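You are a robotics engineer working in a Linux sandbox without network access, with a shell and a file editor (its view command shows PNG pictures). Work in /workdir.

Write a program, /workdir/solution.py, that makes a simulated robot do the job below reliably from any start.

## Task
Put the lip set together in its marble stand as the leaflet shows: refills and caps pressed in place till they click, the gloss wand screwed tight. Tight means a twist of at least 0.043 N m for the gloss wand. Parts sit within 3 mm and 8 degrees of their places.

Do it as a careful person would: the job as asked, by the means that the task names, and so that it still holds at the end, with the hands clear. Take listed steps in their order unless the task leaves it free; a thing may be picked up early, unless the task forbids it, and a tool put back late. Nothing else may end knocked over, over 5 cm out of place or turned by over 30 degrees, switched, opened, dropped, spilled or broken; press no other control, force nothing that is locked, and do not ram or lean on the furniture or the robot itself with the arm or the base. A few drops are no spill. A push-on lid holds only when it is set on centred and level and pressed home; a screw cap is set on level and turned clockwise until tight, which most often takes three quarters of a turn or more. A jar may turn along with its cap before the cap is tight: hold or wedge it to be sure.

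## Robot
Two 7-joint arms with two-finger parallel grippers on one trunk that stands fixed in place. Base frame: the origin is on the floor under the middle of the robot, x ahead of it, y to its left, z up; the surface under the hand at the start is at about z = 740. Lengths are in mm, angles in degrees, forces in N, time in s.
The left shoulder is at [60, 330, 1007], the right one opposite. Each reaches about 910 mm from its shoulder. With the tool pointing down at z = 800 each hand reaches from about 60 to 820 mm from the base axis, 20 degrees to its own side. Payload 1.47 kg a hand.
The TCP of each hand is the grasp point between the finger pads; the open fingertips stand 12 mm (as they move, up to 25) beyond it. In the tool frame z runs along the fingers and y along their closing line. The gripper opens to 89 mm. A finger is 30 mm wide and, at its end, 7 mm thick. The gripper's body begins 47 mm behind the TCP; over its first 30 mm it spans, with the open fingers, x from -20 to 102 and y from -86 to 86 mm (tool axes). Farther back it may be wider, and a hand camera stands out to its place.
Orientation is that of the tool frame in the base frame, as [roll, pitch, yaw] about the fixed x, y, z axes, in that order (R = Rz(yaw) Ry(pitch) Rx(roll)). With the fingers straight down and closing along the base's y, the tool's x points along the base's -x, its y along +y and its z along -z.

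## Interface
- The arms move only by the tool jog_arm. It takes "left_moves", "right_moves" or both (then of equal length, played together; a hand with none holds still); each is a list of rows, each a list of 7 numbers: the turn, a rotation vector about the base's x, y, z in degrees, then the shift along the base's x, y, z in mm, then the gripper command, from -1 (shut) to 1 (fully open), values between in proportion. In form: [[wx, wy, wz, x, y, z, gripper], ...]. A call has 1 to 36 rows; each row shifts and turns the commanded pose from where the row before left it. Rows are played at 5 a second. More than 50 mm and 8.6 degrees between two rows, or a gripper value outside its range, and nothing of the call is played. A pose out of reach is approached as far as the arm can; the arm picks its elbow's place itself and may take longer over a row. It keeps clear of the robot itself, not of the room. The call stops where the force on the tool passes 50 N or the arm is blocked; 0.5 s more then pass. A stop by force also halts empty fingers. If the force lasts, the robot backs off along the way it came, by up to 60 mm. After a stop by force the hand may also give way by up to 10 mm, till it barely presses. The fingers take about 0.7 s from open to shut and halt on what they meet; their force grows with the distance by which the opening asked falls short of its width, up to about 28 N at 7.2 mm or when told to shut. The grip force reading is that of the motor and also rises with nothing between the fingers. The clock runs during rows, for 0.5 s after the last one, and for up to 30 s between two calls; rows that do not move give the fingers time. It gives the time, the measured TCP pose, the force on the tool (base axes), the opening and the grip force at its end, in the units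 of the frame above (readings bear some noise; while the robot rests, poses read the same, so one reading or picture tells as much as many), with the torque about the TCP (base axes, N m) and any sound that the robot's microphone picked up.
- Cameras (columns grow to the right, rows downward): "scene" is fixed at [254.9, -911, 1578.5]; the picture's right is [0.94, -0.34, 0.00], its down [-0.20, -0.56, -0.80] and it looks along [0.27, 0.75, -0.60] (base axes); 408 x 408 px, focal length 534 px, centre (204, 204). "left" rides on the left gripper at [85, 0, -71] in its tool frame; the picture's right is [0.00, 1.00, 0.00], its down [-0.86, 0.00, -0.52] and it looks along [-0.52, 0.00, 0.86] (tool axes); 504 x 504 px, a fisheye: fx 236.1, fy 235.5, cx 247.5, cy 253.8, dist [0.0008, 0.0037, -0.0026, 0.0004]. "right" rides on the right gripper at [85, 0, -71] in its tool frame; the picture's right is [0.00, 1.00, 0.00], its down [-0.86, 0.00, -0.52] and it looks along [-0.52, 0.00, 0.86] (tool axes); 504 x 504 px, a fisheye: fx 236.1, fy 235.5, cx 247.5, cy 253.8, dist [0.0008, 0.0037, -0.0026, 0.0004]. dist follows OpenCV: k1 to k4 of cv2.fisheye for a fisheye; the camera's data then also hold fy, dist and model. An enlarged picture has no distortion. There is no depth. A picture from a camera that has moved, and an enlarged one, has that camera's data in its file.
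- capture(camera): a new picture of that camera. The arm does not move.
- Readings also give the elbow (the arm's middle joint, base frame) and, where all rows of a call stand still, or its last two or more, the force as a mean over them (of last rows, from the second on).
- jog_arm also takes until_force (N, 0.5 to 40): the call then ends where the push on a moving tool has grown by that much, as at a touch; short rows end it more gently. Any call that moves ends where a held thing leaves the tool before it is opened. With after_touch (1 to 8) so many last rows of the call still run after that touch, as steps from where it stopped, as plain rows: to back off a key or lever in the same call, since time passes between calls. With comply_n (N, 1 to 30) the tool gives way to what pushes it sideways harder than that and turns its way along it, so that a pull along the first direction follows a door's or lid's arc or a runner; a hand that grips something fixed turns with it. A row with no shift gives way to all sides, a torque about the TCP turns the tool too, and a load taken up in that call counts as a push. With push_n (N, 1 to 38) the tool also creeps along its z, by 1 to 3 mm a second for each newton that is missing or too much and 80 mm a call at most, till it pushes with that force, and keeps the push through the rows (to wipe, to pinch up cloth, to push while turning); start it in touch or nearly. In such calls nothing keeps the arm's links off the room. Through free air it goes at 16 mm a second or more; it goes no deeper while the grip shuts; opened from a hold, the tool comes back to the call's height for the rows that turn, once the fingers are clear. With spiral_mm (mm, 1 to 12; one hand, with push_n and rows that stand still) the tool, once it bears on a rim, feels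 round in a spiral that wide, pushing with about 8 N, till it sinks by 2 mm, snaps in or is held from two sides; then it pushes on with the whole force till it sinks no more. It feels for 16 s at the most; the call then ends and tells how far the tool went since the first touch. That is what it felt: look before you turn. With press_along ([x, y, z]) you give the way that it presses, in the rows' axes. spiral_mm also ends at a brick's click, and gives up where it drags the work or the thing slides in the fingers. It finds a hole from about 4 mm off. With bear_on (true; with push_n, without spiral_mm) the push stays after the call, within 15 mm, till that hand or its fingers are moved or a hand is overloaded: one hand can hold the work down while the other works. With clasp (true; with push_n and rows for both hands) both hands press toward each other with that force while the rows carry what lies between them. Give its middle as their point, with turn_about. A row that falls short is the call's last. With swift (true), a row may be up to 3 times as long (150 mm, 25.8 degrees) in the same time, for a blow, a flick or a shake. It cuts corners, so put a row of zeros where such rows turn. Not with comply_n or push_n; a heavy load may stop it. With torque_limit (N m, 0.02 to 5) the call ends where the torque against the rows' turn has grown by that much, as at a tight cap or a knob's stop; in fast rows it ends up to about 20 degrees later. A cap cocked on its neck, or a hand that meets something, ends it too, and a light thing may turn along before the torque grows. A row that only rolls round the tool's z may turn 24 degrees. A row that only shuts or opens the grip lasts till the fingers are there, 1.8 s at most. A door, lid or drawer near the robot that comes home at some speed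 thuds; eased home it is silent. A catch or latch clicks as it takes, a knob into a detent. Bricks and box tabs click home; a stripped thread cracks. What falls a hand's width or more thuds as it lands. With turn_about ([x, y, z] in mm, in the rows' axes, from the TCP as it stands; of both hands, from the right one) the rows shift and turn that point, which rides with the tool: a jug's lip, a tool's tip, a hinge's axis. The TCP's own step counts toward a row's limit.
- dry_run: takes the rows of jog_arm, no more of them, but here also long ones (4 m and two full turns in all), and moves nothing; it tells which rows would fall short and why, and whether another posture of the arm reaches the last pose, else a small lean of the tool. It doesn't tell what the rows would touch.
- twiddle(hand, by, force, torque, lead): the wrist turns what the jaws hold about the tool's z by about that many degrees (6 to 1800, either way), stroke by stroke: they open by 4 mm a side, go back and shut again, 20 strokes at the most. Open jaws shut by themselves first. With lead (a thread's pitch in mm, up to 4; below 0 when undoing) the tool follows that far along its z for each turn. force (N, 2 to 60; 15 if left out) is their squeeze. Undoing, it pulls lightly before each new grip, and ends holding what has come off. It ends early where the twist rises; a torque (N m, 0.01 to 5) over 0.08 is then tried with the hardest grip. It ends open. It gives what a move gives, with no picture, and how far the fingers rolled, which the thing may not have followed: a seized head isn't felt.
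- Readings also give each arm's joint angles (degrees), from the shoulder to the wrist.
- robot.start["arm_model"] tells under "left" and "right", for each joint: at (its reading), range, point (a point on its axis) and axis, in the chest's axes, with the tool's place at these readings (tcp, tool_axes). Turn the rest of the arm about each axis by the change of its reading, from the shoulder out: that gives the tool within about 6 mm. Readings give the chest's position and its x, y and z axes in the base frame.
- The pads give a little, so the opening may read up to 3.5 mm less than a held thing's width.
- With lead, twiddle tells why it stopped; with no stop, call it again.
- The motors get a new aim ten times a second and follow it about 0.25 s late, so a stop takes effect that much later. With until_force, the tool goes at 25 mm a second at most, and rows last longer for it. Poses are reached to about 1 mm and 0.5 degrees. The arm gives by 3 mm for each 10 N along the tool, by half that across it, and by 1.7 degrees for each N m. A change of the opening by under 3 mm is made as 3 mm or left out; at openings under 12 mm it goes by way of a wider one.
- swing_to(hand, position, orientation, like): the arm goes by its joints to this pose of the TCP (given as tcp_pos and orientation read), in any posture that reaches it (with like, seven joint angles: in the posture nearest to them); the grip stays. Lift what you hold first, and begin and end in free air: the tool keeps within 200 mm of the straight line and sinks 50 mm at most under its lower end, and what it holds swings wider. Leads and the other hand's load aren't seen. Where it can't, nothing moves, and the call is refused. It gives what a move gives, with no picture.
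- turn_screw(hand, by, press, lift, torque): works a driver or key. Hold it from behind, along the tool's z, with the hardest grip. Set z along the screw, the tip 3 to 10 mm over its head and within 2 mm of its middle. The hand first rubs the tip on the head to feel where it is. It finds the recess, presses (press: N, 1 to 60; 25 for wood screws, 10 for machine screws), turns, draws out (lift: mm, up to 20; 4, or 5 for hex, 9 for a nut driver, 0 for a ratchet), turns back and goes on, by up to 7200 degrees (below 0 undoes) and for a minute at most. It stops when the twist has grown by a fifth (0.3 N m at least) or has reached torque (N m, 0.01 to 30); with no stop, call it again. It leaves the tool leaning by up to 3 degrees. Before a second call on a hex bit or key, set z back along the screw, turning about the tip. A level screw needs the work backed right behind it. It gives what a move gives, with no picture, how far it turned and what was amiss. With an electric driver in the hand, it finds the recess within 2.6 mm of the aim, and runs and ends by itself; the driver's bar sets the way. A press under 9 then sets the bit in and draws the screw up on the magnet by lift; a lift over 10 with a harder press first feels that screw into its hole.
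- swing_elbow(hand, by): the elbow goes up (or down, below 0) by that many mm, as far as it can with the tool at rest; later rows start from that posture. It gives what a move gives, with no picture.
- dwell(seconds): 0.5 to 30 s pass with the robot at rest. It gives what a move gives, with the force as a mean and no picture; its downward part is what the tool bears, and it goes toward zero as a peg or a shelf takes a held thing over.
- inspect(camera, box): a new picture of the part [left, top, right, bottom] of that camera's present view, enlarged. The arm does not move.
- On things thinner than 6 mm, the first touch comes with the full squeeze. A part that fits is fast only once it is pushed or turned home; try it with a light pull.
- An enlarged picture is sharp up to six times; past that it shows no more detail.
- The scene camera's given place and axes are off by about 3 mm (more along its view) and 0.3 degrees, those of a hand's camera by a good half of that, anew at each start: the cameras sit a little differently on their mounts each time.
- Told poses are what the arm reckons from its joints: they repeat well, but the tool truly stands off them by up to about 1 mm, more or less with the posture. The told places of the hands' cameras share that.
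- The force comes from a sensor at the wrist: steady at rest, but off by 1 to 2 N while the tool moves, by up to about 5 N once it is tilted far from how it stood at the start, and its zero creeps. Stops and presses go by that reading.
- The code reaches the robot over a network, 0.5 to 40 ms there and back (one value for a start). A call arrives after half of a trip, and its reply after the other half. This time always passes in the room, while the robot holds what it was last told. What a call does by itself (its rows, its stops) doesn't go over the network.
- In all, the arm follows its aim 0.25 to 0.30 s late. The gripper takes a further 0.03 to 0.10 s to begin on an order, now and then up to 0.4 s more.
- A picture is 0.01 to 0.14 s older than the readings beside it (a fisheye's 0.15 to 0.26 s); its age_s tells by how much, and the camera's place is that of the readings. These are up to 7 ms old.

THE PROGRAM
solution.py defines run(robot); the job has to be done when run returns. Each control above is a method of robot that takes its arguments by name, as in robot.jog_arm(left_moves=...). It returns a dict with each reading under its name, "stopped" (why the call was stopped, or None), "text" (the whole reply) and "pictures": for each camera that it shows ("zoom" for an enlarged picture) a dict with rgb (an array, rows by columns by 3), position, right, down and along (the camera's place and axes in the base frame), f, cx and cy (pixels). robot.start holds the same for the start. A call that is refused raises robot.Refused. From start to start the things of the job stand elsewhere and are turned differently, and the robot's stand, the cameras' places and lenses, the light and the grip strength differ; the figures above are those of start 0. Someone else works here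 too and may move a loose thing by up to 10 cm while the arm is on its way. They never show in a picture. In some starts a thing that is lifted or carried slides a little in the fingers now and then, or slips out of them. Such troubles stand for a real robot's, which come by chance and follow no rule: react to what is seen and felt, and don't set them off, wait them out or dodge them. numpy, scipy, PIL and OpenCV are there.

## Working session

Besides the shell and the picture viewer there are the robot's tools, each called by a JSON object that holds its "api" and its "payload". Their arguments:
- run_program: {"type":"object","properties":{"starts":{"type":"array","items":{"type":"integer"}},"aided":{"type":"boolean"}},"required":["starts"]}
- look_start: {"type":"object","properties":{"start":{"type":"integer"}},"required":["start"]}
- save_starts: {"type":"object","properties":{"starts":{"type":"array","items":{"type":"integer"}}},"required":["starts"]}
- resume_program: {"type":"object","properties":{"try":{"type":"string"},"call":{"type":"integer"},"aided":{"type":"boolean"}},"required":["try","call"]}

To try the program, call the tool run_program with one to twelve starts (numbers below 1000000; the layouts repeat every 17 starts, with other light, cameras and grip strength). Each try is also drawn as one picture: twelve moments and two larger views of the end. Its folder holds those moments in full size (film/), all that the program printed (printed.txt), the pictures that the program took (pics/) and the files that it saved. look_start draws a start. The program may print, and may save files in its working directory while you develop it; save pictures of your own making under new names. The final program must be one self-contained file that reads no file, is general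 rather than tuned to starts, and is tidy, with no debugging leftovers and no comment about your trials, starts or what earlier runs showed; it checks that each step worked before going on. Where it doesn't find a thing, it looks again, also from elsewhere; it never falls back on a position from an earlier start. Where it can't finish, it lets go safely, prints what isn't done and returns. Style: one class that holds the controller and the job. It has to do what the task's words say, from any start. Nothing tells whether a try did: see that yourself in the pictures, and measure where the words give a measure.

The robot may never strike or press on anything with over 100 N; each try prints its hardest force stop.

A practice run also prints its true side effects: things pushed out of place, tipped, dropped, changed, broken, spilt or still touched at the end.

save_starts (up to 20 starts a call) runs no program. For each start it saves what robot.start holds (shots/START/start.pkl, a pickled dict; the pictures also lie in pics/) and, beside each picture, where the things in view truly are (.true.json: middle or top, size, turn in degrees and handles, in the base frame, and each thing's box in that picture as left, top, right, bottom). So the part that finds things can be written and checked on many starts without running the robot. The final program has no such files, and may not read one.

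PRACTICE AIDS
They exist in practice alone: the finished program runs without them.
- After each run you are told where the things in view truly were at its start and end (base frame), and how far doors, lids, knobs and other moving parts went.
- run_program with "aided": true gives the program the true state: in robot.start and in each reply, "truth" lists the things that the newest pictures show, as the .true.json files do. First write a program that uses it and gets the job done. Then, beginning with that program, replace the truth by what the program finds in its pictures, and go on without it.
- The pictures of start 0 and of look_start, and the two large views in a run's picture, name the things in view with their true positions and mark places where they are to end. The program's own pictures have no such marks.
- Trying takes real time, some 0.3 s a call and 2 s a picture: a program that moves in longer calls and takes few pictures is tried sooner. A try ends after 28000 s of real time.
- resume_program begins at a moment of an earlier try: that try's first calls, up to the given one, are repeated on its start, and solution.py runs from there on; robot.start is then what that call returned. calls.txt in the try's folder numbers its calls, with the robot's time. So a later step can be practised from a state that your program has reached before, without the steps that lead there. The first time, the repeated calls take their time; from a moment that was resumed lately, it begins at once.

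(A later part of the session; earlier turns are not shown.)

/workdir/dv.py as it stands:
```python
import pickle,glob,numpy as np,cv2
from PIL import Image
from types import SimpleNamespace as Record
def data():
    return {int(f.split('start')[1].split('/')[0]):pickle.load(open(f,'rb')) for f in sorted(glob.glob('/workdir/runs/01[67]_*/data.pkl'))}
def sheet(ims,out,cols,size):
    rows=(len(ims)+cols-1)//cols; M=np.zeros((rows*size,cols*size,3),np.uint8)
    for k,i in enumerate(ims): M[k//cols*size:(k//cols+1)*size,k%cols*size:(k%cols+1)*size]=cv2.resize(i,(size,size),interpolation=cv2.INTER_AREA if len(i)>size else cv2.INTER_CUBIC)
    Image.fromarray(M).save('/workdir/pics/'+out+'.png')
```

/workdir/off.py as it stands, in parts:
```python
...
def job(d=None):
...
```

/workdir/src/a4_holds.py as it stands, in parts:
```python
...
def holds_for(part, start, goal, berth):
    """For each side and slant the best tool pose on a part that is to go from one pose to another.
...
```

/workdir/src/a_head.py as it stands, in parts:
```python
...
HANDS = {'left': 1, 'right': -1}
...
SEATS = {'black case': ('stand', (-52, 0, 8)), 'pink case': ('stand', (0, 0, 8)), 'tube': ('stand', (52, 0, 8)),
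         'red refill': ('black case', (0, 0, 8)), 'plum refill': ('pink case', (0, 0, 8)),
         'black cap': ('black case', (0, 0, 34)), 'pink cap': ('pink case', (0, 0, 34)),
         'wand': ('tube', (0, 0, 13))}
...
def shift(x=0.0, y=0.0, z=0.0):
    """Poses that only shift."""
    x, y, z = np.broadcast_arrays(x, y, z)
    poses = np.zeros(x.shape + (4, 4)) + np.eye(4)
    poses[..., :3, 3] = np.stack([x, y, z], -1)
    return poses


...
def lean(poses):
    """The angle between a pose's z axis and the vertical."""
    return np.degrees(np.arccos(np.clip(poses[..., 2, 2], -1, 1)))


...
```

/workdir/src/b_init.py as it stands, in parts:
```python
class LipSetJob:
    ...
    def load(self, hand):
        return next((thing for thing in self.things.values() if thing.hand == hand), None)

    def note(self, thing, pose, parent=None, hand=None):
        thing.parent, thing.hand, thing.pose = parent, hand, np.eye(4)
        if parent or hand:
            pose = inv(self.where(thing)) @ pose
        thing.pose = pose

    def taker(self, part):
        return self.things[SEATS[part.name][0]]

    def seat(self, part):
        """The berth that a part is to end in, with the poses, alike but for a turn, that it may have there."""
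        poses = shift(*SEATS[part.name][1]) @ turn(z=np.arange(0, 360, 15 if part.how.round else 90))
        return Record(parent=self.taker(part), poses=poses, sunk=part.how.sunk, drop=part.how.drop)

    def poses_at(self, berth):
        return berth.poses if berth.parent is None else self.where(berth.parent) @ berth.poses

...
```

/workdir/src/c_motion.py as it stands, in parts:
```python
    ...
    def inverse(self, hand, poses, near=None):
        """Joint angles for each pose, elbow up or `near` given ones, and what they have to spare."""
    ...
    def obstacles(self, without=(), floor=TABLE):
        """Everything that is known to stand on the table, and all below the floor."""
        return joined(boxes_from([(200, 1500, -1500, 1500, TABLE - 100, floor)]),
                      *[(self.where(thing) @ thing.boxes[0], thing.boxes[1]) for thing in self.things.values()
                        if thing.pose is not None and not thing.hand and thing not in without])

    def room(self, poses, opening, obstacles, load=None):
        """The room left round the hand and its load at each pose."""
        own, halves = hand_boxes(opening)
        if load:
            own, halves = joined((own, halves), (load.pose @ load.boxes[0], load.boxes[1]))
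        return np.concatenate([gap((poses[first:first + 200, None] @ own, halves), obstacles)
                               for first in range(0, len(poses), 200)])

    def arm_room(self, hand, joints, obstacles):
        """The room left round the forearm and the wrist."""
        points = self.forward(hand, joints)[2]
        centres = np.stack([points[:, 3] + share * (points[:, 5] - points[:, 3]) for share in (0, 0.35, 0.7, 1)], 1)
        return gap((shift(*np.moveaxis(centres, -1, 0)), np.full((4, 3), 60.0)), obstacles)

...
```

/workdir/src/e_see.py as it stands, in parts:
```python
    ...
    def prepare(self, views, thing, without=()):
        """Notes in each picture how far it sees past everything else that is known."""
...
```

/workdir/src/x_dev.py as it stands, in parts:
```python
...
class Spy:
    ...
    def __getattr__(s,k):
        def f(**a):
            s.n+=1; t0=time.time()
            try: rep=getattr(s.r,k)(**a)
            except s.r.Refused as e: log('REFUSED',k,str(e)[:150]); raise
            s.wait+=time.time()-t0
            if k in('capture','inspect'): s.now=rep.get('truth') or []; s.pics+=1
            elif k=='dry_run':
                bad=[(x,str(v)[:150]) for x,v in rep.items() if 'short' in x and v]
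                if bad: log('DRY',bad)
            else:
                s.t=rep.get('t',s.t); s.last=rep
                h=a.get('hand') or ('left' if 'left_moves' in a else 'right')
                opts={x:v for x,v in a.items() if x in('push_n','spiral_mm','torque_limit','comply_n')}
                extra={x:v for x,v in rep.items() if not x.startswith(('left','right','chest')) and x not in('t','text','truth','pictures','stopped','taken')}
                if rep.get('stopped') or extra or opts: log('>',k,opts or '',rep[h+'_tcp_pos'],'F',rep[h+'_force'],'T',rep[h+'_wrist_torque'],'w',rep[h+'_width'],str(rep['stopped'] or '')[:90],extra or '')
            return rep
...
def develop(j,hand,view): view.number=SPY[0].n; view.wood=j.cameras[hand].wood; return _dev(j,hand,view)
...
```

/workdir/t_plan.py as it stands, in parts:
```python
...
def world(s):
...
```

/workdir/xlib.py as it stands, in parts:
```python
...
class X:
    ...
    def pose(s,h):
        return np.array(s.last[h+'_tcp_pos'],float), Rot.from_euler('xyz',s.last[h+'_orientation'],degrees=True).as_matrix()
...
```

```bash
cd /workdir; cat > t2.py <<'E'
from t_plan import *
def why(j,p,start,berth):
    goals=j.poses_at(berth); o=holds_for(p,start,goals[0],berth); ob=j.obstacles(without=[p])
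    for hold,c,sh in zip(*o):
        T=start@hold; s='slant %4.0f camup %d picktilt %3.0f cost %3.0f short %.0f'%(180-lean(hold),hold[2,0]>0,180-lean(T),c,sh)
        for h in HANDS:
            for nm,P in(('pick',T[None]),('place',goals@hold)):
                q,sp=j.inverse(h,P); sp2=j.inverse(h,shift(z=65)@P,q)[1]
                s+=' | %s %s '%(h[0],nm)+' '.join('%.0f/%.0f/%.0f'%a for a in zip(np.minimum(sp,sp2),j.room(P,p.how.width+8,ob),np.minimum(j.arm_room(h,q,ob),99)))
        print(s)
for s,n in((7,'black cap'),(10,'pink cap')):
    j=world(s)
    for m in list(SEATS)[:5]: p=j.things[m]; j.note(p,j.poses_at(j.seat(p))[0],j.taker(p))
    p=j.things[n]; print(s,j.things['stand'].pose[:3,3],j.things['stand'].pose[:2,0],p.pose[:3,3],p.pose[:3,2]); why(j,p,p.pose,j.seat(p))
print(j.arms['left'].limits.T)
E
python t2.py
```

```text
7 [490.  29. 740.] [ 0.69 -0.72] [641.06  20.67 752.5 ] [ 1.   -0.07  0.  ]
slant   75 camup 1 picktilt  15 cost   3 short 0 | l pick -1/5/99 | l place -1/-11/80 17/7/99 -11/7/99 12/7/99 | r pick -1/5/99 | r place 24/-11/67 -1/7/91 25/7/99 1/7/9
slant   60 camup 1 picktilt  30 cost   9 short 0 | l pick -1/5/99 | l place -1/6/99 19/7/99 -4/7/99 19/7/99 | r pick -1/5/99 | r place 27/6/99 -1/7/99 27/7/99 21/7/79
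slant   45 camup 1 picktilt  45 cost  11 short 0 | l pick -1/3/99 | l place -7/7/99 23/7/99 10/7/99 28/7/99 | r pick -1/3/99 | r place 33/7/99 -1/7/99 33/7/99 25/7/99
slant   30 camup 1 picktilt  60 cost   7 short 0 | l pick -1/-28/99 | l place -7/7/99 30/7/99 20/7/99 42/7/99 | r pick -1/-28/99 | r place 42/7/99 -14/7/99 41/7/99 34/7/99
slant   15 camup 1 picktilt  75 cost   4 short 0 | l pick -1/-65/86 | l place -6/7/99 43/7/99 28/7/99 43/7/99 | r pick -1/-65/84 | r place 57/7/99 -14/7/99 55/7/99 46/7/99
slant   15 camup 0 picktilt  75 cost   4 short 0 | l pick -1/-14/86 | l place 63/7/99 50/7/99 4/7/99 43/7/99 | r pick -1/-14/84 | r place 66/7/99 57/7/99 67/7/99 -13/7/99
slant   30 camup 0 picktilt  60 cost   7 short 0 | l pick -1/3/99 | l place 70/7/99 57/7/99 20/7/99 44/7/99 | r pick -1/3/99 | r place 70/7/99 -9/7/99 72/7/99 -13/7/99
slant   45 camup 0 picktilt  45 cost  11 short 0 | l pick -1/3/99 | l place 16/7/99 65/7/99 20/7/99 47/7/99 | r pick -1/3/99 | r place 71/7/99 -1/7/99 70/7/99 -14/7/99
slant   60 camup 0 picktilt  30 cost   9 short 0 | l pick -1/5/99 | l place -1/-3/99 68/7/99 10/7/99 51/7/99 | r pick -1/5/99 | r place 63/-3/99 -1/7/99 61/7/99 -15/7/76
slant   75 camup 0 picktilt  15 cost   3 short 0 | l pick -1/5/99 | l place -1/-34/80 57/-11/99 9/-11/99 54/-11/99 | r pick -1/5/99 | r place 54/-34/67 -1/-11/91 52/-11/99 -15/-11/9
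10 [776. 270. 740.] [0.57 0.82] [767.25  32.3  752.5 ] [0.16 0.99 0.  ]
slant   75 camup 1 picktilt  15 cost   3 short 0 | l pick -1/5/99 | l place -1/4/96 14/7/99 33/1/97 -1/7/99 | r pick -1/5/99 | r place -1/4/99 -1/7/99 -1/1/85 -1/7/80
slant   60 camup 1 picktilt  30 cost   9 short 0 | l pick -1/5/99 | l place -1/7/99 31/7/99 43/6/97 -1/7/99 | r pick -1/5/99 | r place -1/7/99 -1/7/99 -1/6/78 -1/7/99
slant   45 camup 1 picktilt  45 cost  11 short 0 | l pick -1/-6/80 | l place -1/7/99 62/7/99 57/7/99 -1/7/99 | r pick -1/-6/99 | r place -1/7/99 -1/7/99 -1/7/99 -1/7/99
slant   30 camup 1 picktilt  60 cost   7 short 0 | l pick -1/-28/42 | l place -1/7/99 66/7/99 43/7/99 -1/7/99 | r pick -1/-28/99 | r place -1/7/99 -1/7/99 -1/7/99 -1/7/99
slant   15 camup 1 picktilt  75 cost   4 short 0 | l pick -1/-65/12 | l place -1/7/99 47/7/99 17/7/99 -1/7/99 | r pick -1/-65/99 | r place -1/7/99 -1/7/99 -1/7/99 -1/7/99
slant   15 camup 0 picktilt  75 cost   4 short 0 | l pick -1/-36/12 | l place -1/7/99 23/7/99 17/7/99 -1/7/99 | r pick -1/-36/99 | r place -1/7/99 -1/7/99 -1/7/99 -1/7/99
slant   30 camup 0 picktilt  60 cost   7 short 0 | l pick -1/-13/42 | l place -1/7/99 43/7/99 43/7/99 -1/7/99 | r pick -1/-13/99 | r place -1/7/99 -1/7/99 -1/7/99 -1/7/99
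slant   45 camup 0 picktilt  45 cost  11 short 0 | l pick -1/3/80 | l place -1/7/99 68/7/99 57/7/99 -1/7/99 | r pick -1/3/99 | r place -1/7/99 -1/7/99 -1/7/99 -1/7/99
slant   60 camup 0 picktilt  30 cost   9 short 0 | l pick -1/5/99 | l place -1/7/99 55/7/99 55/5/94 -1/7/99 | r pick -1/5/99 | r place -1/7/99 -1/7/99 -1/5/78 -1/7/99
slant   75 camup 0 picktilt  15 cost   3 short 0 | l pick -1/5/99 | l place -1/-11/96 39/-11/99 49/-11/97 -1/-11/99 | r pick -1/5/99 | r place -1/-11/99 -1/-11/99 -1/-11/86 -1/-11/81
[[-175. -116. -175.   -3. -175.  -95. -175.]
 [ 175.  118.  175.  181.  175.  178.  175.]]
```

{"api": "run_program", "payload": {"starts": [1,7], "aided": true}}

```text
start 1: the program ran to its end; ended at 209 s after 142 calls; force stops 0; side effects: none; picture: runs/019_start1/film.png
truly, at the start (base frame, mm): marble lipstick stand middle [436.0, -58.0, 753.0], turned 131.0 degrees; lipstick case middle [669.0, 357.0, 762.0], turned -45.0 degrees; lipstick case middle [583.0, 255.0, 762.0], turned 95.0 degrees; lip gloss tube middle [595.0, -5.0, 772.0], turned 93.0 degrees; lipstick refill middle [681.0, -241.0, 778.0], turned -117.0 degrees; square lipstick cap middle [652.0, 176.0, 752.0], turned 179.0 degrees; lipstick refill middle [701.0, -202.0, 778.0], turned -117.0 degrees; square lipstick cap middle [591.0, 364.0, 752.0], turned 91.0 degrees; gloss wand middle [656.0, -291.0, 799.0], turned -117.0 degrees; refill holder middle [678.0, -249.0, 771.0], turned -117.0 degrees
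truly, at the end (base frame, mm): marble lipstick stand middle [436.0, -58.0, 753.0], turned 131.0 degrees; lipstick case middle [470.0, -97.0, 770.0], turned -139.0 degrees; lipstick case middle [583.0, 255.0, 762.0], turned 95.0 degrees; lip gloss tube middle [595.0, -5.0, 772.0], turned 93.0 degrees; lipstick refill middle [681.0, -241.0, 778.0], turned -117.0 degrees; square lipstick cap middle [652.0, 176.0, 752.0], turned 179.0 degrees; lipstick refill middle [701.0, -202.0, 778.0], turned -117.0 degrees; square lipstick cap middle [591.0, 364.0, 752.0], turned 91.0 degrees; gloss wand middle [656.0, -291.0, 799.0], turned -117.0 degrees
Not done: pink case, tube, red refill, plum refill, black cap, pink cap, wand

start 7: the program ran to its end; ended at 909 s after 615 calls; force stops 0; side effects: none; picture: runs/019_start7/film.png
truly, at the start (base frame, mm): marble lipstick stand middle [490.0, 29.0, 753.0], turned -46.0 degrees; lipstick case middle [617.0, 165.0, 762.0], turned -164.0 degrees; lipstick case middle [599.0, 277.0, 762.0], turned 12.0 degrees; lip gloss tube middle [679.0, -128.0, 772.0], turned 24.0 degrees; lipstick refill middle [588.0, -258.0, 778.0], turned -113.0 degrees; square lipstick cap middle [665.0, 19.0, 752.0], turned 176.0 degrees; lipstick refill middle [605.0, -217.0, 778.0], turned -113.0 degrees; square lipstick cap middle [694.0, 254.0, 752.0], turned -174.0 degrees; gloss wand middle [567.0, -310.0, 799.0], turned -113.0 degrees; refill holder middle [585.0, -265.0, 771.0], turned -113.0 degrees
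truly, at the end (base frame, mm): marble lipstick stand middle [490.0, 29.0, 753.0], turned -46.0 degrees; lipstick case middle [454.0, 66.0, 770.0], turned -136.0 degrees; lipstick case middle [490.0, 29.0, 770.0], turned -46.0 degrees; lip gloss tube middle [526.0, -8.0, 780.0], turned 44.0 degrees; lipstick refill middle [454.0, 66.0, 790.0], turned -70.0 degrees; square lipstick cap middle [665.0, 19.0, 752.0], turned 176.0 degrees; lipstick refill middle [595.0, -233.0, 763.0], turned 160.0 degrees; square lipstick cap middle [694.0, 254.0, 752.0], turned -174.0 degrees; gloss wand middle [566.0, -310.0, 800.0], turned -111.0 degrees
Not done: plum refill, black cap, pink cap, wand
```

```bash
cd /workdir; cut -c1-210 runs/019_start1/log.txt; ls runs/019_start1 | head -30; ls runs/019_start1/pics | head -5
```

```text
    2    4  calibrate  left [ 3.2 -1.  -0.9]
    4    8  calibrate  right [-2.   0.5  1.3]
   22   22  guesses leaflet  [array([893.,  37., 872.]), array([894.,  39., 872.]), array([320., 638., 872.])]
   22   22  guesses stand  [array([435., -58., 753.]), array([ 681., -250.,  753.]), array([311., 608., 753.])]
   22   22  guesses holder  [array([ 678., -249.,  771.]), array([307., 597., 771.]), array([307., 597., 771.])]
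   22   22  guesses tube  [array([594.,  -7., 772.]), array([594.,  -7., 772.])]
   22   22  guesses black cap  [array([651., 174., 752.]), array([651., 174., 752.])]
   22   22  guesses black case  [array([671., 355., 762.]), array([671., 355., 762.])]
   22   22  guesses pink cap  [array([582., 254., 764.])]
   22   22  guesses pink case  []
   22   22 locate stand  {
   43   28    recognise stand  True [0.78/0.78 0.62/0.78] moved [-0.5 -0.7 -0. ] -> [435. -59. 753.] lean 0.0 in None err [-1. -1. -0.] tilt 0
   43   28 } locate stand  True
   43   28 install black case  {
   43   28   locate black case  {
   55   35      recognise black case  True [0.90/0.33 0.43/-0.20 0.90/0.33 0.90/0.34] moved [-0.7  1.2  0.4] -> [670.5 356.5 762.4] lean 0.1 in None err [ 1.5 -0.5  0.4] tilt 0
   55   35   } locate black case  True
   55   35    plan black case  left cost 18 pick tilt 0 hold [-0.   0.  46.4] lean 0 cpu 0.2
   55   35   take black case  {
   63   39      refit black case left True [0.83/0.11 0.83/0.12] moved [-0.2  1.   0.1] -> [670.2 357.4 762.5] lean 0.1 in None err [1.2 0.4 0.5] tilt 0
   67   42      refit black case left True [0.94/0.56] moved [ 0.3  0.1 -0.1] -> [670.5 357.6 762.5] lean 0.1 in None err [1.5 0.6 0.5] tilt 0
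   73   47   } take black case  True
   73   47   deliver black case  {
   83   53      refit black case left True [0.96/0.77] moved [2.3 0.3 0. ] -> [470.2 -97.3 801.4] lean 0.2 in left err [ 2.2 -0.3  0.4] tilt 0
   84   55      refit stand left True [0.69/0.86] moved [3.8 0.5 0.6] -> [438.8 -58.5 753.6] lean 0.1 in None err [ 2.8 -0.5  0.6] tilt 0
   84   55     insert black case  {
   90   61       > jog_arm {'comply_n': 2} [471.3, -97.1, 811.0] F [-0.5, 0.1, 0.7] T [-0.02, 0.0, 0.0] w 25.2 stopped in row 7 (left hand): the force on the tool changed by as much as was asked; the c {'stoppe
   93   62       > jog_arm {'push_n': 8, 'spiral_mm': 3} [470.8, -96.9, 794.3] F [-0.1, -0.1, 0.5] T [-0.05, -0.03, 0.01] w 25.2 stopped in row 3 (left hand): it sank and bears again, or is held from two sides;
   93   62     } insert black case  True
   93   62   } deliver black case  
   93   62   fasten black case  {
   93   62   } fasten black case  True
   95   64    let_go black case  None
   95   64   locate black case  {
  111   77      recognise stand  True [0.69/0.83 0.60/0.83] moved [-0.9 -0.1  0.2] -> [437.8 -58.6 753.9] lean 0.3 in None err [ 1.8 -0.6  0.9] tilt 0
  111   77      recognise black case  True [0.95/0.17 0.57/-0.26 0.95/0.17 0.95/0.18] moved [ 0.   0.4 -0. ] -> [471.9 -97.5 771. ] lean 0.2 in stand err [ 1.9 -0.5  1. ] tilt 0
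  111   77   } locate black case  True
  111   77 } install black case  True
  111   77 install pink case  {
  111   77   locate pink case  {
  127   90      guesses pink case  [array([593., 374., 752.]), array([593., 374., 752.]), array([594., 359., 752.])]
  140   97      recognise pink case  False [0.28/-0.83 0.50/-0.81 0.00/-0.98 0.15/-0.58] moved [0. 0. 0.] -> [593.3 374.3 752.5] lean 90.0 in None err [ 10.3 119.3  -9.5] tilt 0
  151  103      recognise pink case  False [0.26/-0.80 0.27/-0.81 0.00/-1.00 0.22/-0.53] moved [0. 0. 0.] -> [593.3 374.4 752.5] lean 90.0 in None err [ 10.3 119.4  -9.5] tilt 0
  159  109      recognise pink case  False [0.50/-0.75 0.42/-0.78 0.00/0.00 0.02/-1.00] moved [0. 0. 0.] -> [594.1 358.8 752.5] lean 90.0 in None err [ 11.1 103.8  -9.5] tilt 0
  174  122      guesses pink case  [array([593., 355., 752.]), array([593., 358., 752.]), array([592., 372., 752.])]
  186  129      recognise pink case  False [0.53/-0.75 0.43/-0.81 0.00/0.00 0.15/-0.74] moved [0. 0. 0.] -> [592.9 354.9 752.5] lean 90.0 in None err [ 9.9 99.9 -9.5] tilt 0
  198  135      recognise pink case  False [0.47/-0.76 0.52/-0.86 0.00/0.00 0.14/-0.80] moved [0. 0. 0.] -> [592.8 358.3 752.5] lean 90.0 in None err [  9.8 103.3  -9.5] tilt 0
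  206  141      recognise pink case  False [0.49/-0.89 0.51/-0.81 0.00/-1.00 0.17/-0.55] moved [0. 0. 0.] -> [592.3 371.7 752.5] lean 90.0 in None err [  9.3 116.7  -9.5] tilt 0
  206  141   } locate pink case  False
  206  141 } install pink case  False
  209  142 END real 108 wait 79 cpu 30 pics 40
calls.txt
film
film.png
fit_0028_stand.jpg
fit_0028_stand.pkl
fit_0035_black_case.jpg
fit_0035_black_case.pkl
fit_0039_black_case.jpg
fit_0039_black_case.pkl
fit_0042_black_case.jpg
fit_0042_black_case.pkl
fit_0053_black_case.jpg
fit_0053_black_case.pkl
fit_0055_stand.jpg
fit_0055_stand.pkl
fit_0077_black_case.jpg
fit_0077_black_case.pkl
fit_0077_stand.jpg
fit_0077_stand.pkl
fit_0097_pink_case.jpg
fit_0097_pink_case.pkl
fit_0103_pink_case.jpg
fit_0103_pink_case.pkl
fit_0109_pink_case.jpg
fit_0109_pink_case.pkl
fit_0129_pink_case.jpg
fit_0129_pink_case.pkl
fit_0135_pink_case.jpg
fit_0135_pink_case.pkl
fit_0141_pink_case.jpg
000_left.json
000_left.png
000_right.json
000_right.png
000_scene.json
```

```bash
cd /workdir; sed -i 's/if x not in(.t.,.text.,.truth.,.pictures.,.stopped.,.taken.)}/XX/' src/x_dev.py; sed -i "s/and x not in('t','text','truth','pictures','stopped','taken')}/and x not in('t','text','truth','pictures','taken') and not x.startswith('stopped')}/; s/str(rep\['stopped'\] or '')\[:90\]/str(rep['stopped'] or '').split('): ')[-1][:60]/" src/x_dev.py; grep -v "locate\|^.*} fasten\|{$" runs/019_start7/log.txt | cut -c1-200 | sed 's/stopped in row//; s/the force on the tool changed by as much as was asked.*/FORCE/' | sed -n '11,125p'
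```

```text
   41   28    recognise stand  True [0.83/0.75 0.66/0.75] moved [-0.6  2.   0.2] -> [488.7  30.3 753.2] lean 0.1 in None err [-1.3  1.3  0.2] tilt 0
   56   35      recognise black case  True [0.93/0.66 0.55/0.01] moved [ 0.4 -0.   0.1] -> [616.1 164.1 762.1] lean 0.0 in None err [-0.9 -0.9  0.1] tilt 0
   56   35    plan black case  left cost 18 pick tilt 0 hold [-0.  -0.  46.4] lean 0 cpu 0.3
   60   39      refit black case left True [0.95/0.41] moved [-0.   0.1  0.3] -> [616.1 164.3 762.4] lean 0.2 in None err [-0.9 -0.7  0.4] tilt 0
   64   42      refit black case left True [0.94/0.63] moved [-0.2  0.1  0.1] -> [615.9 164.4 762.5] lean 0.2 in None err [-1.1 -0.6  0.5] tilt 0
   70   47   } take black case  True
   77   53      refit black case left True [0.92/0.58] moved [-0.8  0.1 -0.4] -> [452.   67.7 802.8] lean 0.4 in left err [-1.  -0.3  0.8] tilt 1
   78   55      refit stand left True [0.87/0.82] moved [ 0.3 -1.5  0.4] -> [488.9  28.8 753.6] lean 0.1 in None err [-1.1 -0.2  0.6] tilt 0
   86   61       > jog_arm {'comply_n': 2} [454.0, 66.5, 793.8] F [-1.5, 0.5, 3.5] T [0.1, -0.02, 0.02] w 24.8  
   86   61     } insert black case  True
   86   61   } deliver black case  
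   88   63    let_go black case  None
  103   76      recognise stand  True [0.82/0.83 0.70/0.83] moved [ 0.3 -0.  -0.1] -> [489.2  28.8 753.5] lean 0.1 in None err [-0.8 -0.2  0.5] tilt 0
  103   76      recognise black case  True [0.93/0.06 0.69/-0.38 0.93/0.06 0.93/0.06] moved [0.2 0.  0.3] -> [453.   66.  770.7] lean 0.1 in stand err [-1.  -0.   0.7] tilt 0
  103   76 } install black case  True
  115   82      recognise pink case  True [0.96/0.54 0.55/0.10] moved [ 0.8 -0.3  0.5] -> [598.4 277.2 762.5] lean 0.1 in None err [-0.6  0.2  0.5] tilt 0
  115   82    plan pink case  left cost 17 pick tilt 0 hold [ 0.   0.  46.4] lean 0 cpu 0.3
  122   86      refit pink case left True [0.98/0.45] moved [ 0.4 -0.2  0. ] -> [598.8 277.  762.6] lean 0.1 in None err [-0.2 -0.   0.6] tilt 0
  127   89      refit pink case left True [0.96/0.58] moved [-0.1 -0.1 -0.1] -> [598.7 276.9 762.5] lean 0.3 in None err [-0.3 -0.1  0.5] tilt 0
  133   94   } take pink case  True
  141  100      refit pink case left True [0.95/0.44] moved [-0.3 -0.5  0.6] -> [489.4  27.8 829.5] lean 0.5 in left err [-0.6 -1.2  0.5] tilt 0
  142  102      refit stand left True [0.86/0.80] moved [ 0.1 -0.7  0. ] -> [489.2  28.1 753.5] lean 0.1 in None err [-0.8 -0.9  0.5] tilt 0
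  151  108       > jog_arm {'comply_n': 2} [489.5, 28.7, 794.1] F [-0.2, -0.7, 1.1] T [0.08, -0.05, 0.0] w 24.8  16 (left hand): FORCE
  151  108     } insert pink case  True
  151  108   } deliver pink case  
  154  110    let_go pink case  None
  166  123      recognise stand  True [0.82/0.94 0.70/0.94] moved [-0.2  0.5  0.2] -> [489.1  28.5 753.7] lean 0.1 in None err [-0.9 -0.5  0.7] tilt 0
  166  123      recognise pink case  True [0.96/0.32 0.67/-0.14] moved [ 0.   0.2 -0.1] -> [489.1  28.8 770.6] lean 0.1 in stand err [-0.9 -0.2  0.6] tilt 0
  166  123 } install pink case  True
  179  130      recognise tube  True [0.92/0.37 0.54/0.15] moved [ 0.  -0.1 -0.3] -> [ 677.1 -126.3  772.2] lean 0.0 in None err [-1.9  1.7  0.2] tilt 0
  179  130    plan tube  right cost 4 pick tilt 0 hold [-0.  -0.  61.5] lean 0 cpu 0.3
  183  134      refit tube right True [0.89/0.45] moved [1.2 0.5 0.1] -> [ 678.3 -125.8  772.4] lean 0.2 in None err [-0.7  2.2  0.4] tilt 0
  187  137      refit tube right True [0.87/0.44] moved [-0.2  0.5 -0.7] -> [ 678.1 -125.3  771.6] lean 0.1 in None err [-0.9  2.7 -0.4] tilt 0
  192  140   } take tube  True
  198  146      refit tube right True [0.79/0.52] moved [1.  1.1 0.5] -> [525.4  -7.3 839.8] lean 0.3 in right err [-0.6  1.7 -0.2] tilt 0
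  200  148      refit stand right True [0.88/0.84] moved [ 0.1  2.3 -0.2] -> [489.2  30.8 753.5] lean 0.1 in None err [-0.8  1.8  0.5] tilt 0
  207  154       > jog_arm {'comply_n': 2} [525.3, -6.5, 824.8] F [0.1, -0.6, 0.2] T [0.01, 0.07, 0.0] w 18.0  7 (right hand): FORCE
  210  155       > jog_arm {'push_n': 8, 'spiral_mm': 3} [525.0, -6.8, 808.3] F [0.2, -0.2, 1.0] T [0.03, 0.03, 0.0] w 18.0  3 (right hand): it sank and bears again, or is held from two 
  210  155     } insert tube  True
  210  155   } deliver tube  
  213  157    let_go tube  None
  226  169      recognise stand  True [0.82/0.86 0.74/0.86] moved [-0.6 -0.6 -0.1] -> [488.5  30.3 753.3] lean 0.2 in None err [-1.5  1.3  0.3] tilt 0
  226  169      recognise tube  True [0.81/0.26 0.56/0.03 0.81/0.27 0.81/0.27] moved [-0.1 -0.4 -0.1] -> [524.8  -7.4 780.5] lean 0.2 in stand err [-1.2  1.6  0.5] tilt 0
  226  169 } install tube  True
  239  179      recognise holder  True [0.84/0.96 0.56/0.83] moved [ 0.2 -1.3  0.2] -> [ 584.  -263.7  771.2] lean 0.2 in None err [-1.   1.3  0.2] tilt 0
  239  179      recognise red refill  True [0.80/0.33 0.48/-0.13 0.80/0.35 0.90/0.46] moved [ 0.1 -0.1  1.6] -> [ 587.2 -256.4  779.6] lean 0.1 in holder err [-0.8  1.6  1.6] tilt 0
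  239  179    plan red refill  right cost 16 pick tilt 0 hold [ 0.  -0.  64.5] lean 0 cpu 0.8
  248  183      refit red refill right False [0.85/0.04 0.85/0.01] moved [0. 0. 0.] -> [ 587.2 -256.4  779.6] lean 0.1 in holder err [-0.8  1.6  1.6] tilt 0
  248  183   } take red refill  False
  263  196      recognise holder  True [0.84/0.97 0.54/0.87] moved [ 0.  -0.1  0.1] -> [ 584.  -263.8  771.3] lean 0.2 in None err [-1.   1.2  0.3] tilt 0
  263  196      recognise red refill  True [0.82/0.43 0.44/-0.24] moved [-0.  -0.1 -0.1] -> [ 587.2 -256.6  779.6] lean 0.3 in holder err [-0.8  1.4  1.6] tilt 0
  263  196    plan red refill  right cost 16 pick tilt 0 hold [-0.   0.  64.5] lean 0 cpu 0.8
  268  200      refit red refill right True [0.78/0.45 0.81/0.48] moved [-0.7 -1.4 -0.2] -> [ 586.5 -257.9  779.4] lean 0.3 in holder err [-1.5  0.1  1.4] tilt 0
  271  203      refit red refill right True [0.82/0.53] moved [ 0.2 -0.2 -0.2] -> [ 586.7 -258.2  779.2] lean 0.2 in holder err [-1.3 -0.2  1.2] tilt 0
  277  208   } take red refill  True
  286  214      refit red refill right True [0.75/0.81] moved [-0.6 -0.4 -0.4] -> [490.8  64.6 860.6] lean 1.3 in right err [-1.2 -0.4  2.6] tilt 0
  287  216      refit black case right True [0.98/0.16 0.97/0.16] moved [-0.  -1.4 -0.8] -> [452.5  66.1 770. ] lean 0.2 in stand err [-1.5  0.1 -0. ] tilt 0
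  299  222       > jog_arm {'comply_n': 2} [452.9, 66.3, 825.8] F [0.3, -0.9, 1.1] T [0.13, 0.05, 0.0] w 13.6  28 (right hand): FORCE
  316  223       > jog_arm {'push_n': 8, 'spiral_mm': 3} [454.1, 67.0, 825.1] F [-3.7, -0.4, 6.7] T [0.07, 0.23, -0.01] w 13.6  {'the right tool went since the first touch': [1.3, 0.3, -0.4]}
  316  223     } insert red refill  True
  316  223   } deliver red refill  
  318  224     > jog_arm {'push_n': 10, 'comply_n': 2} [453.9, 66.2, 824.9] F [-0.6, -0.1, 8.5] T [0.1, 0.12, -0.01] w 13.6  
  320  225     > jog_arm {'push_n': 14, 'comply_n': 2} [453.7, 66.6, 824.7] F [-1.8, -1.6, 13.6] T [0.02, 0.07, 0.0] w 13.6  
  323  226     > jog_arm {'push_n': 17, 'comply_n': 2} [453.4, 66.4, 823.7] F [-1.5, -1.4, 16.5] T [-0.02, 0.17, 0.0] w 13.6  {'heard': 'snap'}
  326  228    let_go red refill  None
  339  240      recognise stand  True [0.80/0.89 0.72/0.89] moved [-0.1 -0.  -0.1] -> [488.4  30.2 753.2] lean 0.2 in None err [-1.6  1.2  0.2] tilt 0
  339  240      recognise red refill  True [0.74/0.70 0.41/0.25] moved [0.5 1.5 0.5] -> [452.8  67.6 790.1] lean 0.2 in black case err [-1.2  1.6  0.1] tilt 0
  339  240 } install red refill  True
  352  250      recognise holder  True [0.75/0.94 0.53/0.85] moved [-0.8 -0.1 -0. ] -> [ 583.2 -263.9  771.3] lean 0.3 in None err [-0.8  1.1  0.3] tilt 0
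  352  250      recognise plum refill  True [0.84/0.30 0.50/-0.27 0.85/0.31 0.90/0.37] moved [-0.1 -0.1  2.4] -> [ 603.1 -216.   780.3] lean 0.1 in holder err [-0.9  1.   2.3] tilt 0
  352  250    plan plum refill  right cost 16 pick tilt 0 hold [ 0.   0.  64.5] lean 0 cpu 0.7
  361  254      refit plum refill right True [0.90/0.03 0.90/0.03] moved [ 1.2  0.6 -0.1] -> [ 604.2 -215.5  780.2] lean 0.2 in holder err [0.2 1.5 2.2] tilt 0
  364  257      refit plum refill right True [0.86/0.28 0.86/0.30] moved [ 0.3 -0.1 -0.3] -> [ 604.5 -215.6  779.8] lean 0.2 in holder err [0.5 1.4 1.8] tilt 0
  369  260   } take plum refill  True
  377  266      refit plum refill right True [0.67/0.40 0.77/0.37] moved [-0.1 -5.3  6.4] -> [526.   13.5 877.3] lean 2.1 in right err [-1.  -3.5  8.3] tilt 1
  378  268      refit pink case right True [0.96/0.11 0.97/0.11] moved [ 1.3  0.7 -0. ] -> [489.8  31.1 770.1] lean 0.2 in stand err [-0.2  2.1  0.1] tilt 0
  386  274       > jog_arm {'comply_n': 2} [491.8, 39.1, 857.3] F [-0.1, -0.4, 1.0] T [0.09, 0.04, 0.0] w 14.0  5 (right hand): FORCE
  404  275       > jog_arm {'push_n': 8, 'spiral_mm': 3} [494.6, 42.0, 856.3] F [-1.8, -2.5, 10.1] T [-0.11, 0.21, 0.0] w 13.6  {'the right tool went since the first touch': [1.3, 2.0, -0.7]}
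  404  275     } insert plum refill  False
  408  281      refit plum refill right True [0.65/0.40 0.65/0.42] moved [ 0.2 -0.5  1.7] -> [492.9  70.8 868. ] lean 0.8 in right err [-1.1 -3.2  8. ] tilt 2
  409  283      refit pink case right True [0.95/0.05 0.95/0.05] moved [-0.3 -0.6  0.2] -> [489.5  30.5 770.3] lean 0.2 in stand err [-0.5  1.5  0.3] tilt 0
  413  285       > jog_arm  [489.8, 36.9, 856.5] F [0.0, -0.6, 0.6] T [0.07, 0.0, -0.01] w 13.6  10 (right hand): FORCE
  413  285     } insert plum refill  False
  418  291      refit plum refill right True [0.62/0.40 0.62/0.39] moved [ 0.3 -0.8 -0.2] -> [496.4  69.6 871.2] lean 0.4 in right err [-0.6 -3.4  8.2] tilt 2
  419  293      refit pink case right True [0.96/0.02 0.96/0.02] moved [ 0.4 -0.1  0. ] -> [489.9  30.4 770.3] lean 0.1 in stand err [-0.1  1.4  0.3] tilt 0
  427  299       > jog_arm {'comply_n': 2} [490.8, 37.0, 856.5] F [0.3, -0.6, 2.0] T [0.01, 0.07, -0.01] w 14.0  4 (right hand): FORCE
  444  300       > jog_arm {'push_n': 8, 'spiral_mm': 3} [492.8, 35.0, 855.9] F [1.7, 0.8, 7.3] T [0.16, -0.07, 0.0] w 13.6  {'the right tool went since the first touch': [1.5, -2.9, -0.5]}
  444  300     } insert plum refill  False
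  448  306      refit plum refill right True [0.58/0.38 0.58/0.44] moved [-0.2 -4.   6.3] -> [499.1  61.6 873.2] lean 2.4 in right err [-0.9 -7.4 14.2] tilt 1
  449  308      refit pink case right True [0.94/0.04 0.94/0.04] moved [ 0.1 -0.  -0.1] -> [490.   30.4 770.3] lean 0.0 in stand err [-0.   1.4  0.3] tilt 0
  454  310       > jog_arm  [489.1, 38.7, 855.9] F [-0.1, -0.3, 0.5] T [0.06, 0.03, 0.0] w 13.6  12 (right hand): FORCE
  454  310     } insert plum refill  False
  458  316      refit plum refill right True [0.64/0.46 0.49/0.45] moved [-0.2  0.  -0.4] -> [490.1  70.1 871.2] lean 0.0 in right err [-0.9 -6.9 14.2] tilt 3
  459  318      refit pink case right True [0.95/0.06 0.96/0.06] moved [-0.3 -0.1 -0. ] -> [489.7  30.3 770.3] lean 0.1 in stand err [-0.3  1.3  0.3] tilt 0
  464  320       > jog_arm  [490.9, 40.7, 856.2] F [-0.1, -0.4, 0.6] T [0.02, 0.0, 0.0] w 13.6  10 (right hand): FORCE
  464  320     } insert plum refill  False
  464  320   } deliver plum refill  None
  475  327      refit plum refill right False [0.25/-0.57 0.60/-0.06] moved [-0.2 -0.  -0.4] -> [ 588.7 -254.2  887.5] lean 0.1 in right err [ 2.7  5.8 14.5] tilt 3
  476  329      refit holder right True [0.75/0.93] moved [-1.1  0.3  0.5] -> [ 582.  -263.7  771.8] lean 0.5 in None err [-2.   1.3  0.8] tilt 0
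  488  335       > jog_arm {'comply_n': 2} [598.4, -224.9, 820.0] F [0.3, -0.3, 0.5] T [0.05, 0.02, 0.01] w 13.6  15 (right hand): FORCE
  498  336       > jog_arm {'push_n': 8, 'spiral_mm': 3} [601.2, -222.5, 807.5] F [0.1, -0.3, 0.1] T [0.01, 0.03, 0.0] w 13.6  3 (right hand): it sank and bears again, or is held from tw
  498  336     } insert plum refill  False
  503  342      refit plum refill right True [0.25/-0.61 0.00/1.00] moved [ 1.4  3.4 -2. ] -> [ 589.4 -249.6  886.8] lean 36.3 in right err [ 4.4 10.4 12.8] tilt 1
  504  344      refit holder right True [0.68/0.83] moved [-1.9 -2.6 -0. ] -> [ 580.1 -266.3  771.8] lean 0.6 in None err [-2.9  1.7  0.8] tilt 0
  516  350       > jog_arm {'comply_n': 2} [591.2, -238.5, 809.9] F [0.5, -0.5, 0.4] T [0.02, 0.05, 0.05] w 13.6  13 (right hand): FORCE
  529  351       > jog_arm {'push_n': 8, 'spiral_mm': 3} [595.4, -241.7, 802.0] F [0.7, -0.3, 0.6] T [0.07, 0.03, 0.05] w 13.6  3 (right hand): it sank and bears again, or is held from t
  529  351     } insert plum refill  False
  529  351   } deliver plum refill  None
  533  353    let_go plum refill  None
  545  361      recognise plum refill  True [0.10/-0.58 0.06/-0.84 0.74/0.69 0.74/0.77] moved [ -4.7  -8.6 -32.2] -> [ 597.5 -229.8  764.2] lean 89.2 in None err [-1.5 -0.8  1.2] tilt 90
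  545  361    plan plum refill  right cost 79 pick tilt 14 hold [24.1  0.  46. ] lean 75 cpu 0.2
  553  365      refit plum refill right True [0.67/0.46 0.72/0.46] moved [ 1.2 -0.9 -0. ] -> [ 598.7 -230.7  764.2] lean 89.3 in None err [-0.3 -1.7  1.2] tilt 90
  558  368      refit plum refill right False [0.53/-0.66 0.00/0.59] moved [0. 0. 0.] -> [ 598.7 -230.7  764.2] lean 89.3 in None err [-0.3 -1.7  1.2] tilt 90
  559  369   } take plum refill  False
  572  380      recognise plum refill  True [0.71/0.42 0.57/-0.21 0.68/0.42 0.77/0.57] moved [-1.   0.8 -1.7] -> [ 597.7 -229.8  762.5] lean 88.6 in None err [-1.3 -0.8 -0.5] tilt 90
```

```bash
cd /workdir; ls runs/019_start1/pics | tr '\n' ' '; python - <<'E'
from dv import *
r='runs/019_start1/'
fs=sorted(glob.glob(r+'pics/*left.png'))[:3]+[r+'fit_0039_black_case.jpg',r+'fit_0053_black_case.jpg',r+'fit_0055_stand.jpg']
sheet([np.array(Image.open(f).convert('RGB')) for f in fs],'m1',3,504)
E
```

```text
000_left.json 000_left.png 000_right.json 000_right.png 000_scene.json 000_scene.png 002_zoom.json 002_zoom.png 004_zoom.json 004_zoom.png 006_zoom.json 006_zoom.png 008_zoom.json 008_zoom.png 013_left.json 013_left.png 017_left.json 017_left.png 021_right.json 021_right.png 025_right.json 025_right.png 029_zoom.json 029_zoom.png 033_zoom.json 033_zoom.png 038_zoom.json 038_zoom.png 042_zoom.json 042_zoom.png 047_zoom.json 047_zoom.png 051_zoom.json 051_zoom.png 064_zoom.json 064_zoom.png 066_zoom.json 066_zoom.png 084_zoom.json 084_zoom.png 086_zoom.json 086_zoom.png 090_zoom.json 090_zoom.png 092_zoom.json 092_zoom.png 096_left.json 096_left.png 099_left.json 099_left.png 104_right.json 104_right.png 107_right.json 107_right.png 112_zoom.json 112_zoom.png 116_zoom.json 116_zoom.png 119_zoom.json 119_zoom.png 123_zoom.json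 123_zoom.png 126_zoom.json 126_zoom.png 130_zoom.json 130_zoom.png 133_left.json 133_left.png 136_left.json 136_left.png 141_right.json 141_right.png 144_right.json 144_right.png 149_zoom.json 149_zoom.png 152_zoom.json 152_zoom.png 156_zoom.json 156_zoom.png 159_zoom.json 159_zoom.png 162_zoom.json 162_zoom.png 166_zoom.json 166_zoom.png 
```

View /workdir/pics/m1.png

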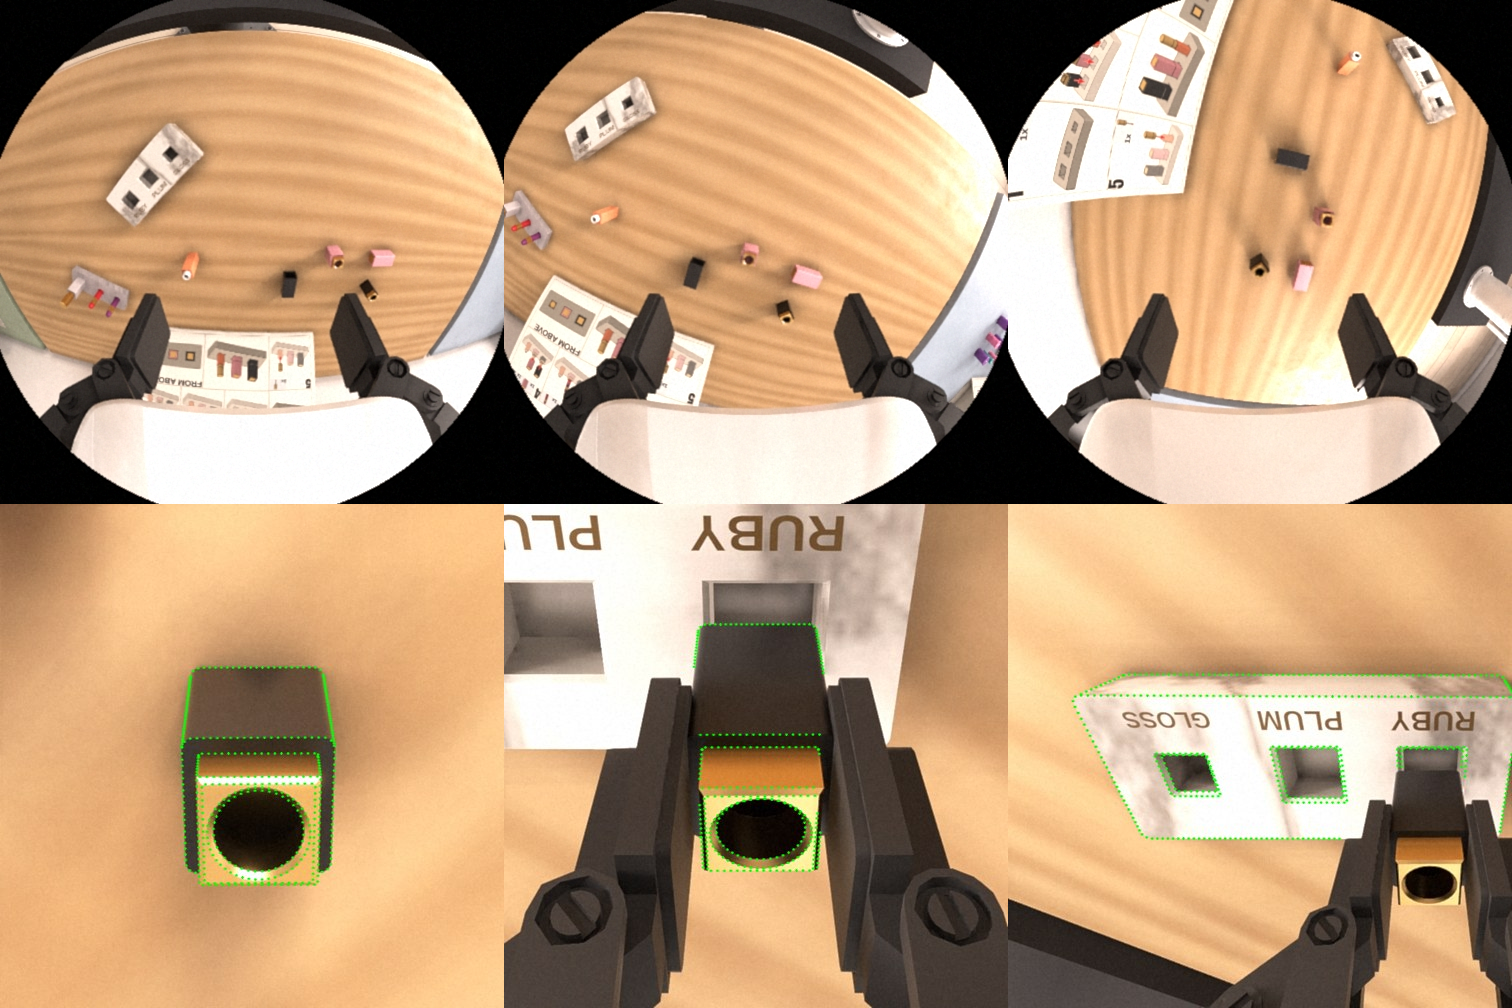

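```bash
cd /workdir; cat > rp.py <<'E'
# replay of logged fits
from off import *
import os,re
def picture_files(run): return sorted(glob.glob(run+'/pics/*.png'),key=lambda f:int(os.path.basename(f).split('_')[0]))
def load_fit(path):
    d=pickle.load(open(path,'rb')); run=os.path.dirname(path); j=job(); j.state=d['state']; j.tabletop=d['tabletop'].astype(np.float32)
    for n,(P,par,h,f) in d['snap'].items(): t=j.things[n]; t.pose,t.parent,t.hand,t.fast=P,par and j.things[par],h,f
    V=[]
    for v in d['views']:
        v=Record(**v); v.rgb=np.array(Image.open(glob.glob(run+'/pics/%03d_*.png'%v.number)[0]).convert('RGB'))
        keep=dict(vars(v)); c=j.cameras['left']; c.wood=v.wood; j.develop('left',v); v.pose,v.tool,v.opening=keep['pose'],keep['tool'],keep['opening']; V.append(v)
    th=j.things[d['name']]; j.prepare(V,th); return j,th,V,d
E
cat runs/019_start7/calls.txt | sed -n 1,16p | cut -c1-120; python - <<'E'
from dv import *
r='runs/019_start7/'
fs=[r+f for f in('fit_0203_red_refill.jpg','fit_0214_red_refill.jpg','fit_0266_plum_refill.jpg','fit_0268_pink_case.jpg','fit_0240_red_refill.jpg')]
ims=[np.array(Image.open(f).convert('RGB')) for f in fs]; ims=ims[:4]+[ims[4][:,:504],ims[4][:,504:]]
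sheet(ims,'m1',3,600)
E
```

```text
1 1.1 s dwell
2 1.1 s inspect
3 2.1 s dwell
4 2.2 s inspect
5 3.3 s dwell
6 3.4 s inspect
7 4.4 s dwell
8 4.4 s inspect
9 8.1 s swing_to
10 10.4 s swing_to
11 11.4 s dwell
12 11.4 s capture
13 13.8 s swing_to
14 14.8 s dwell
15 14.8 s capture
16 17.3 s swing_to
```

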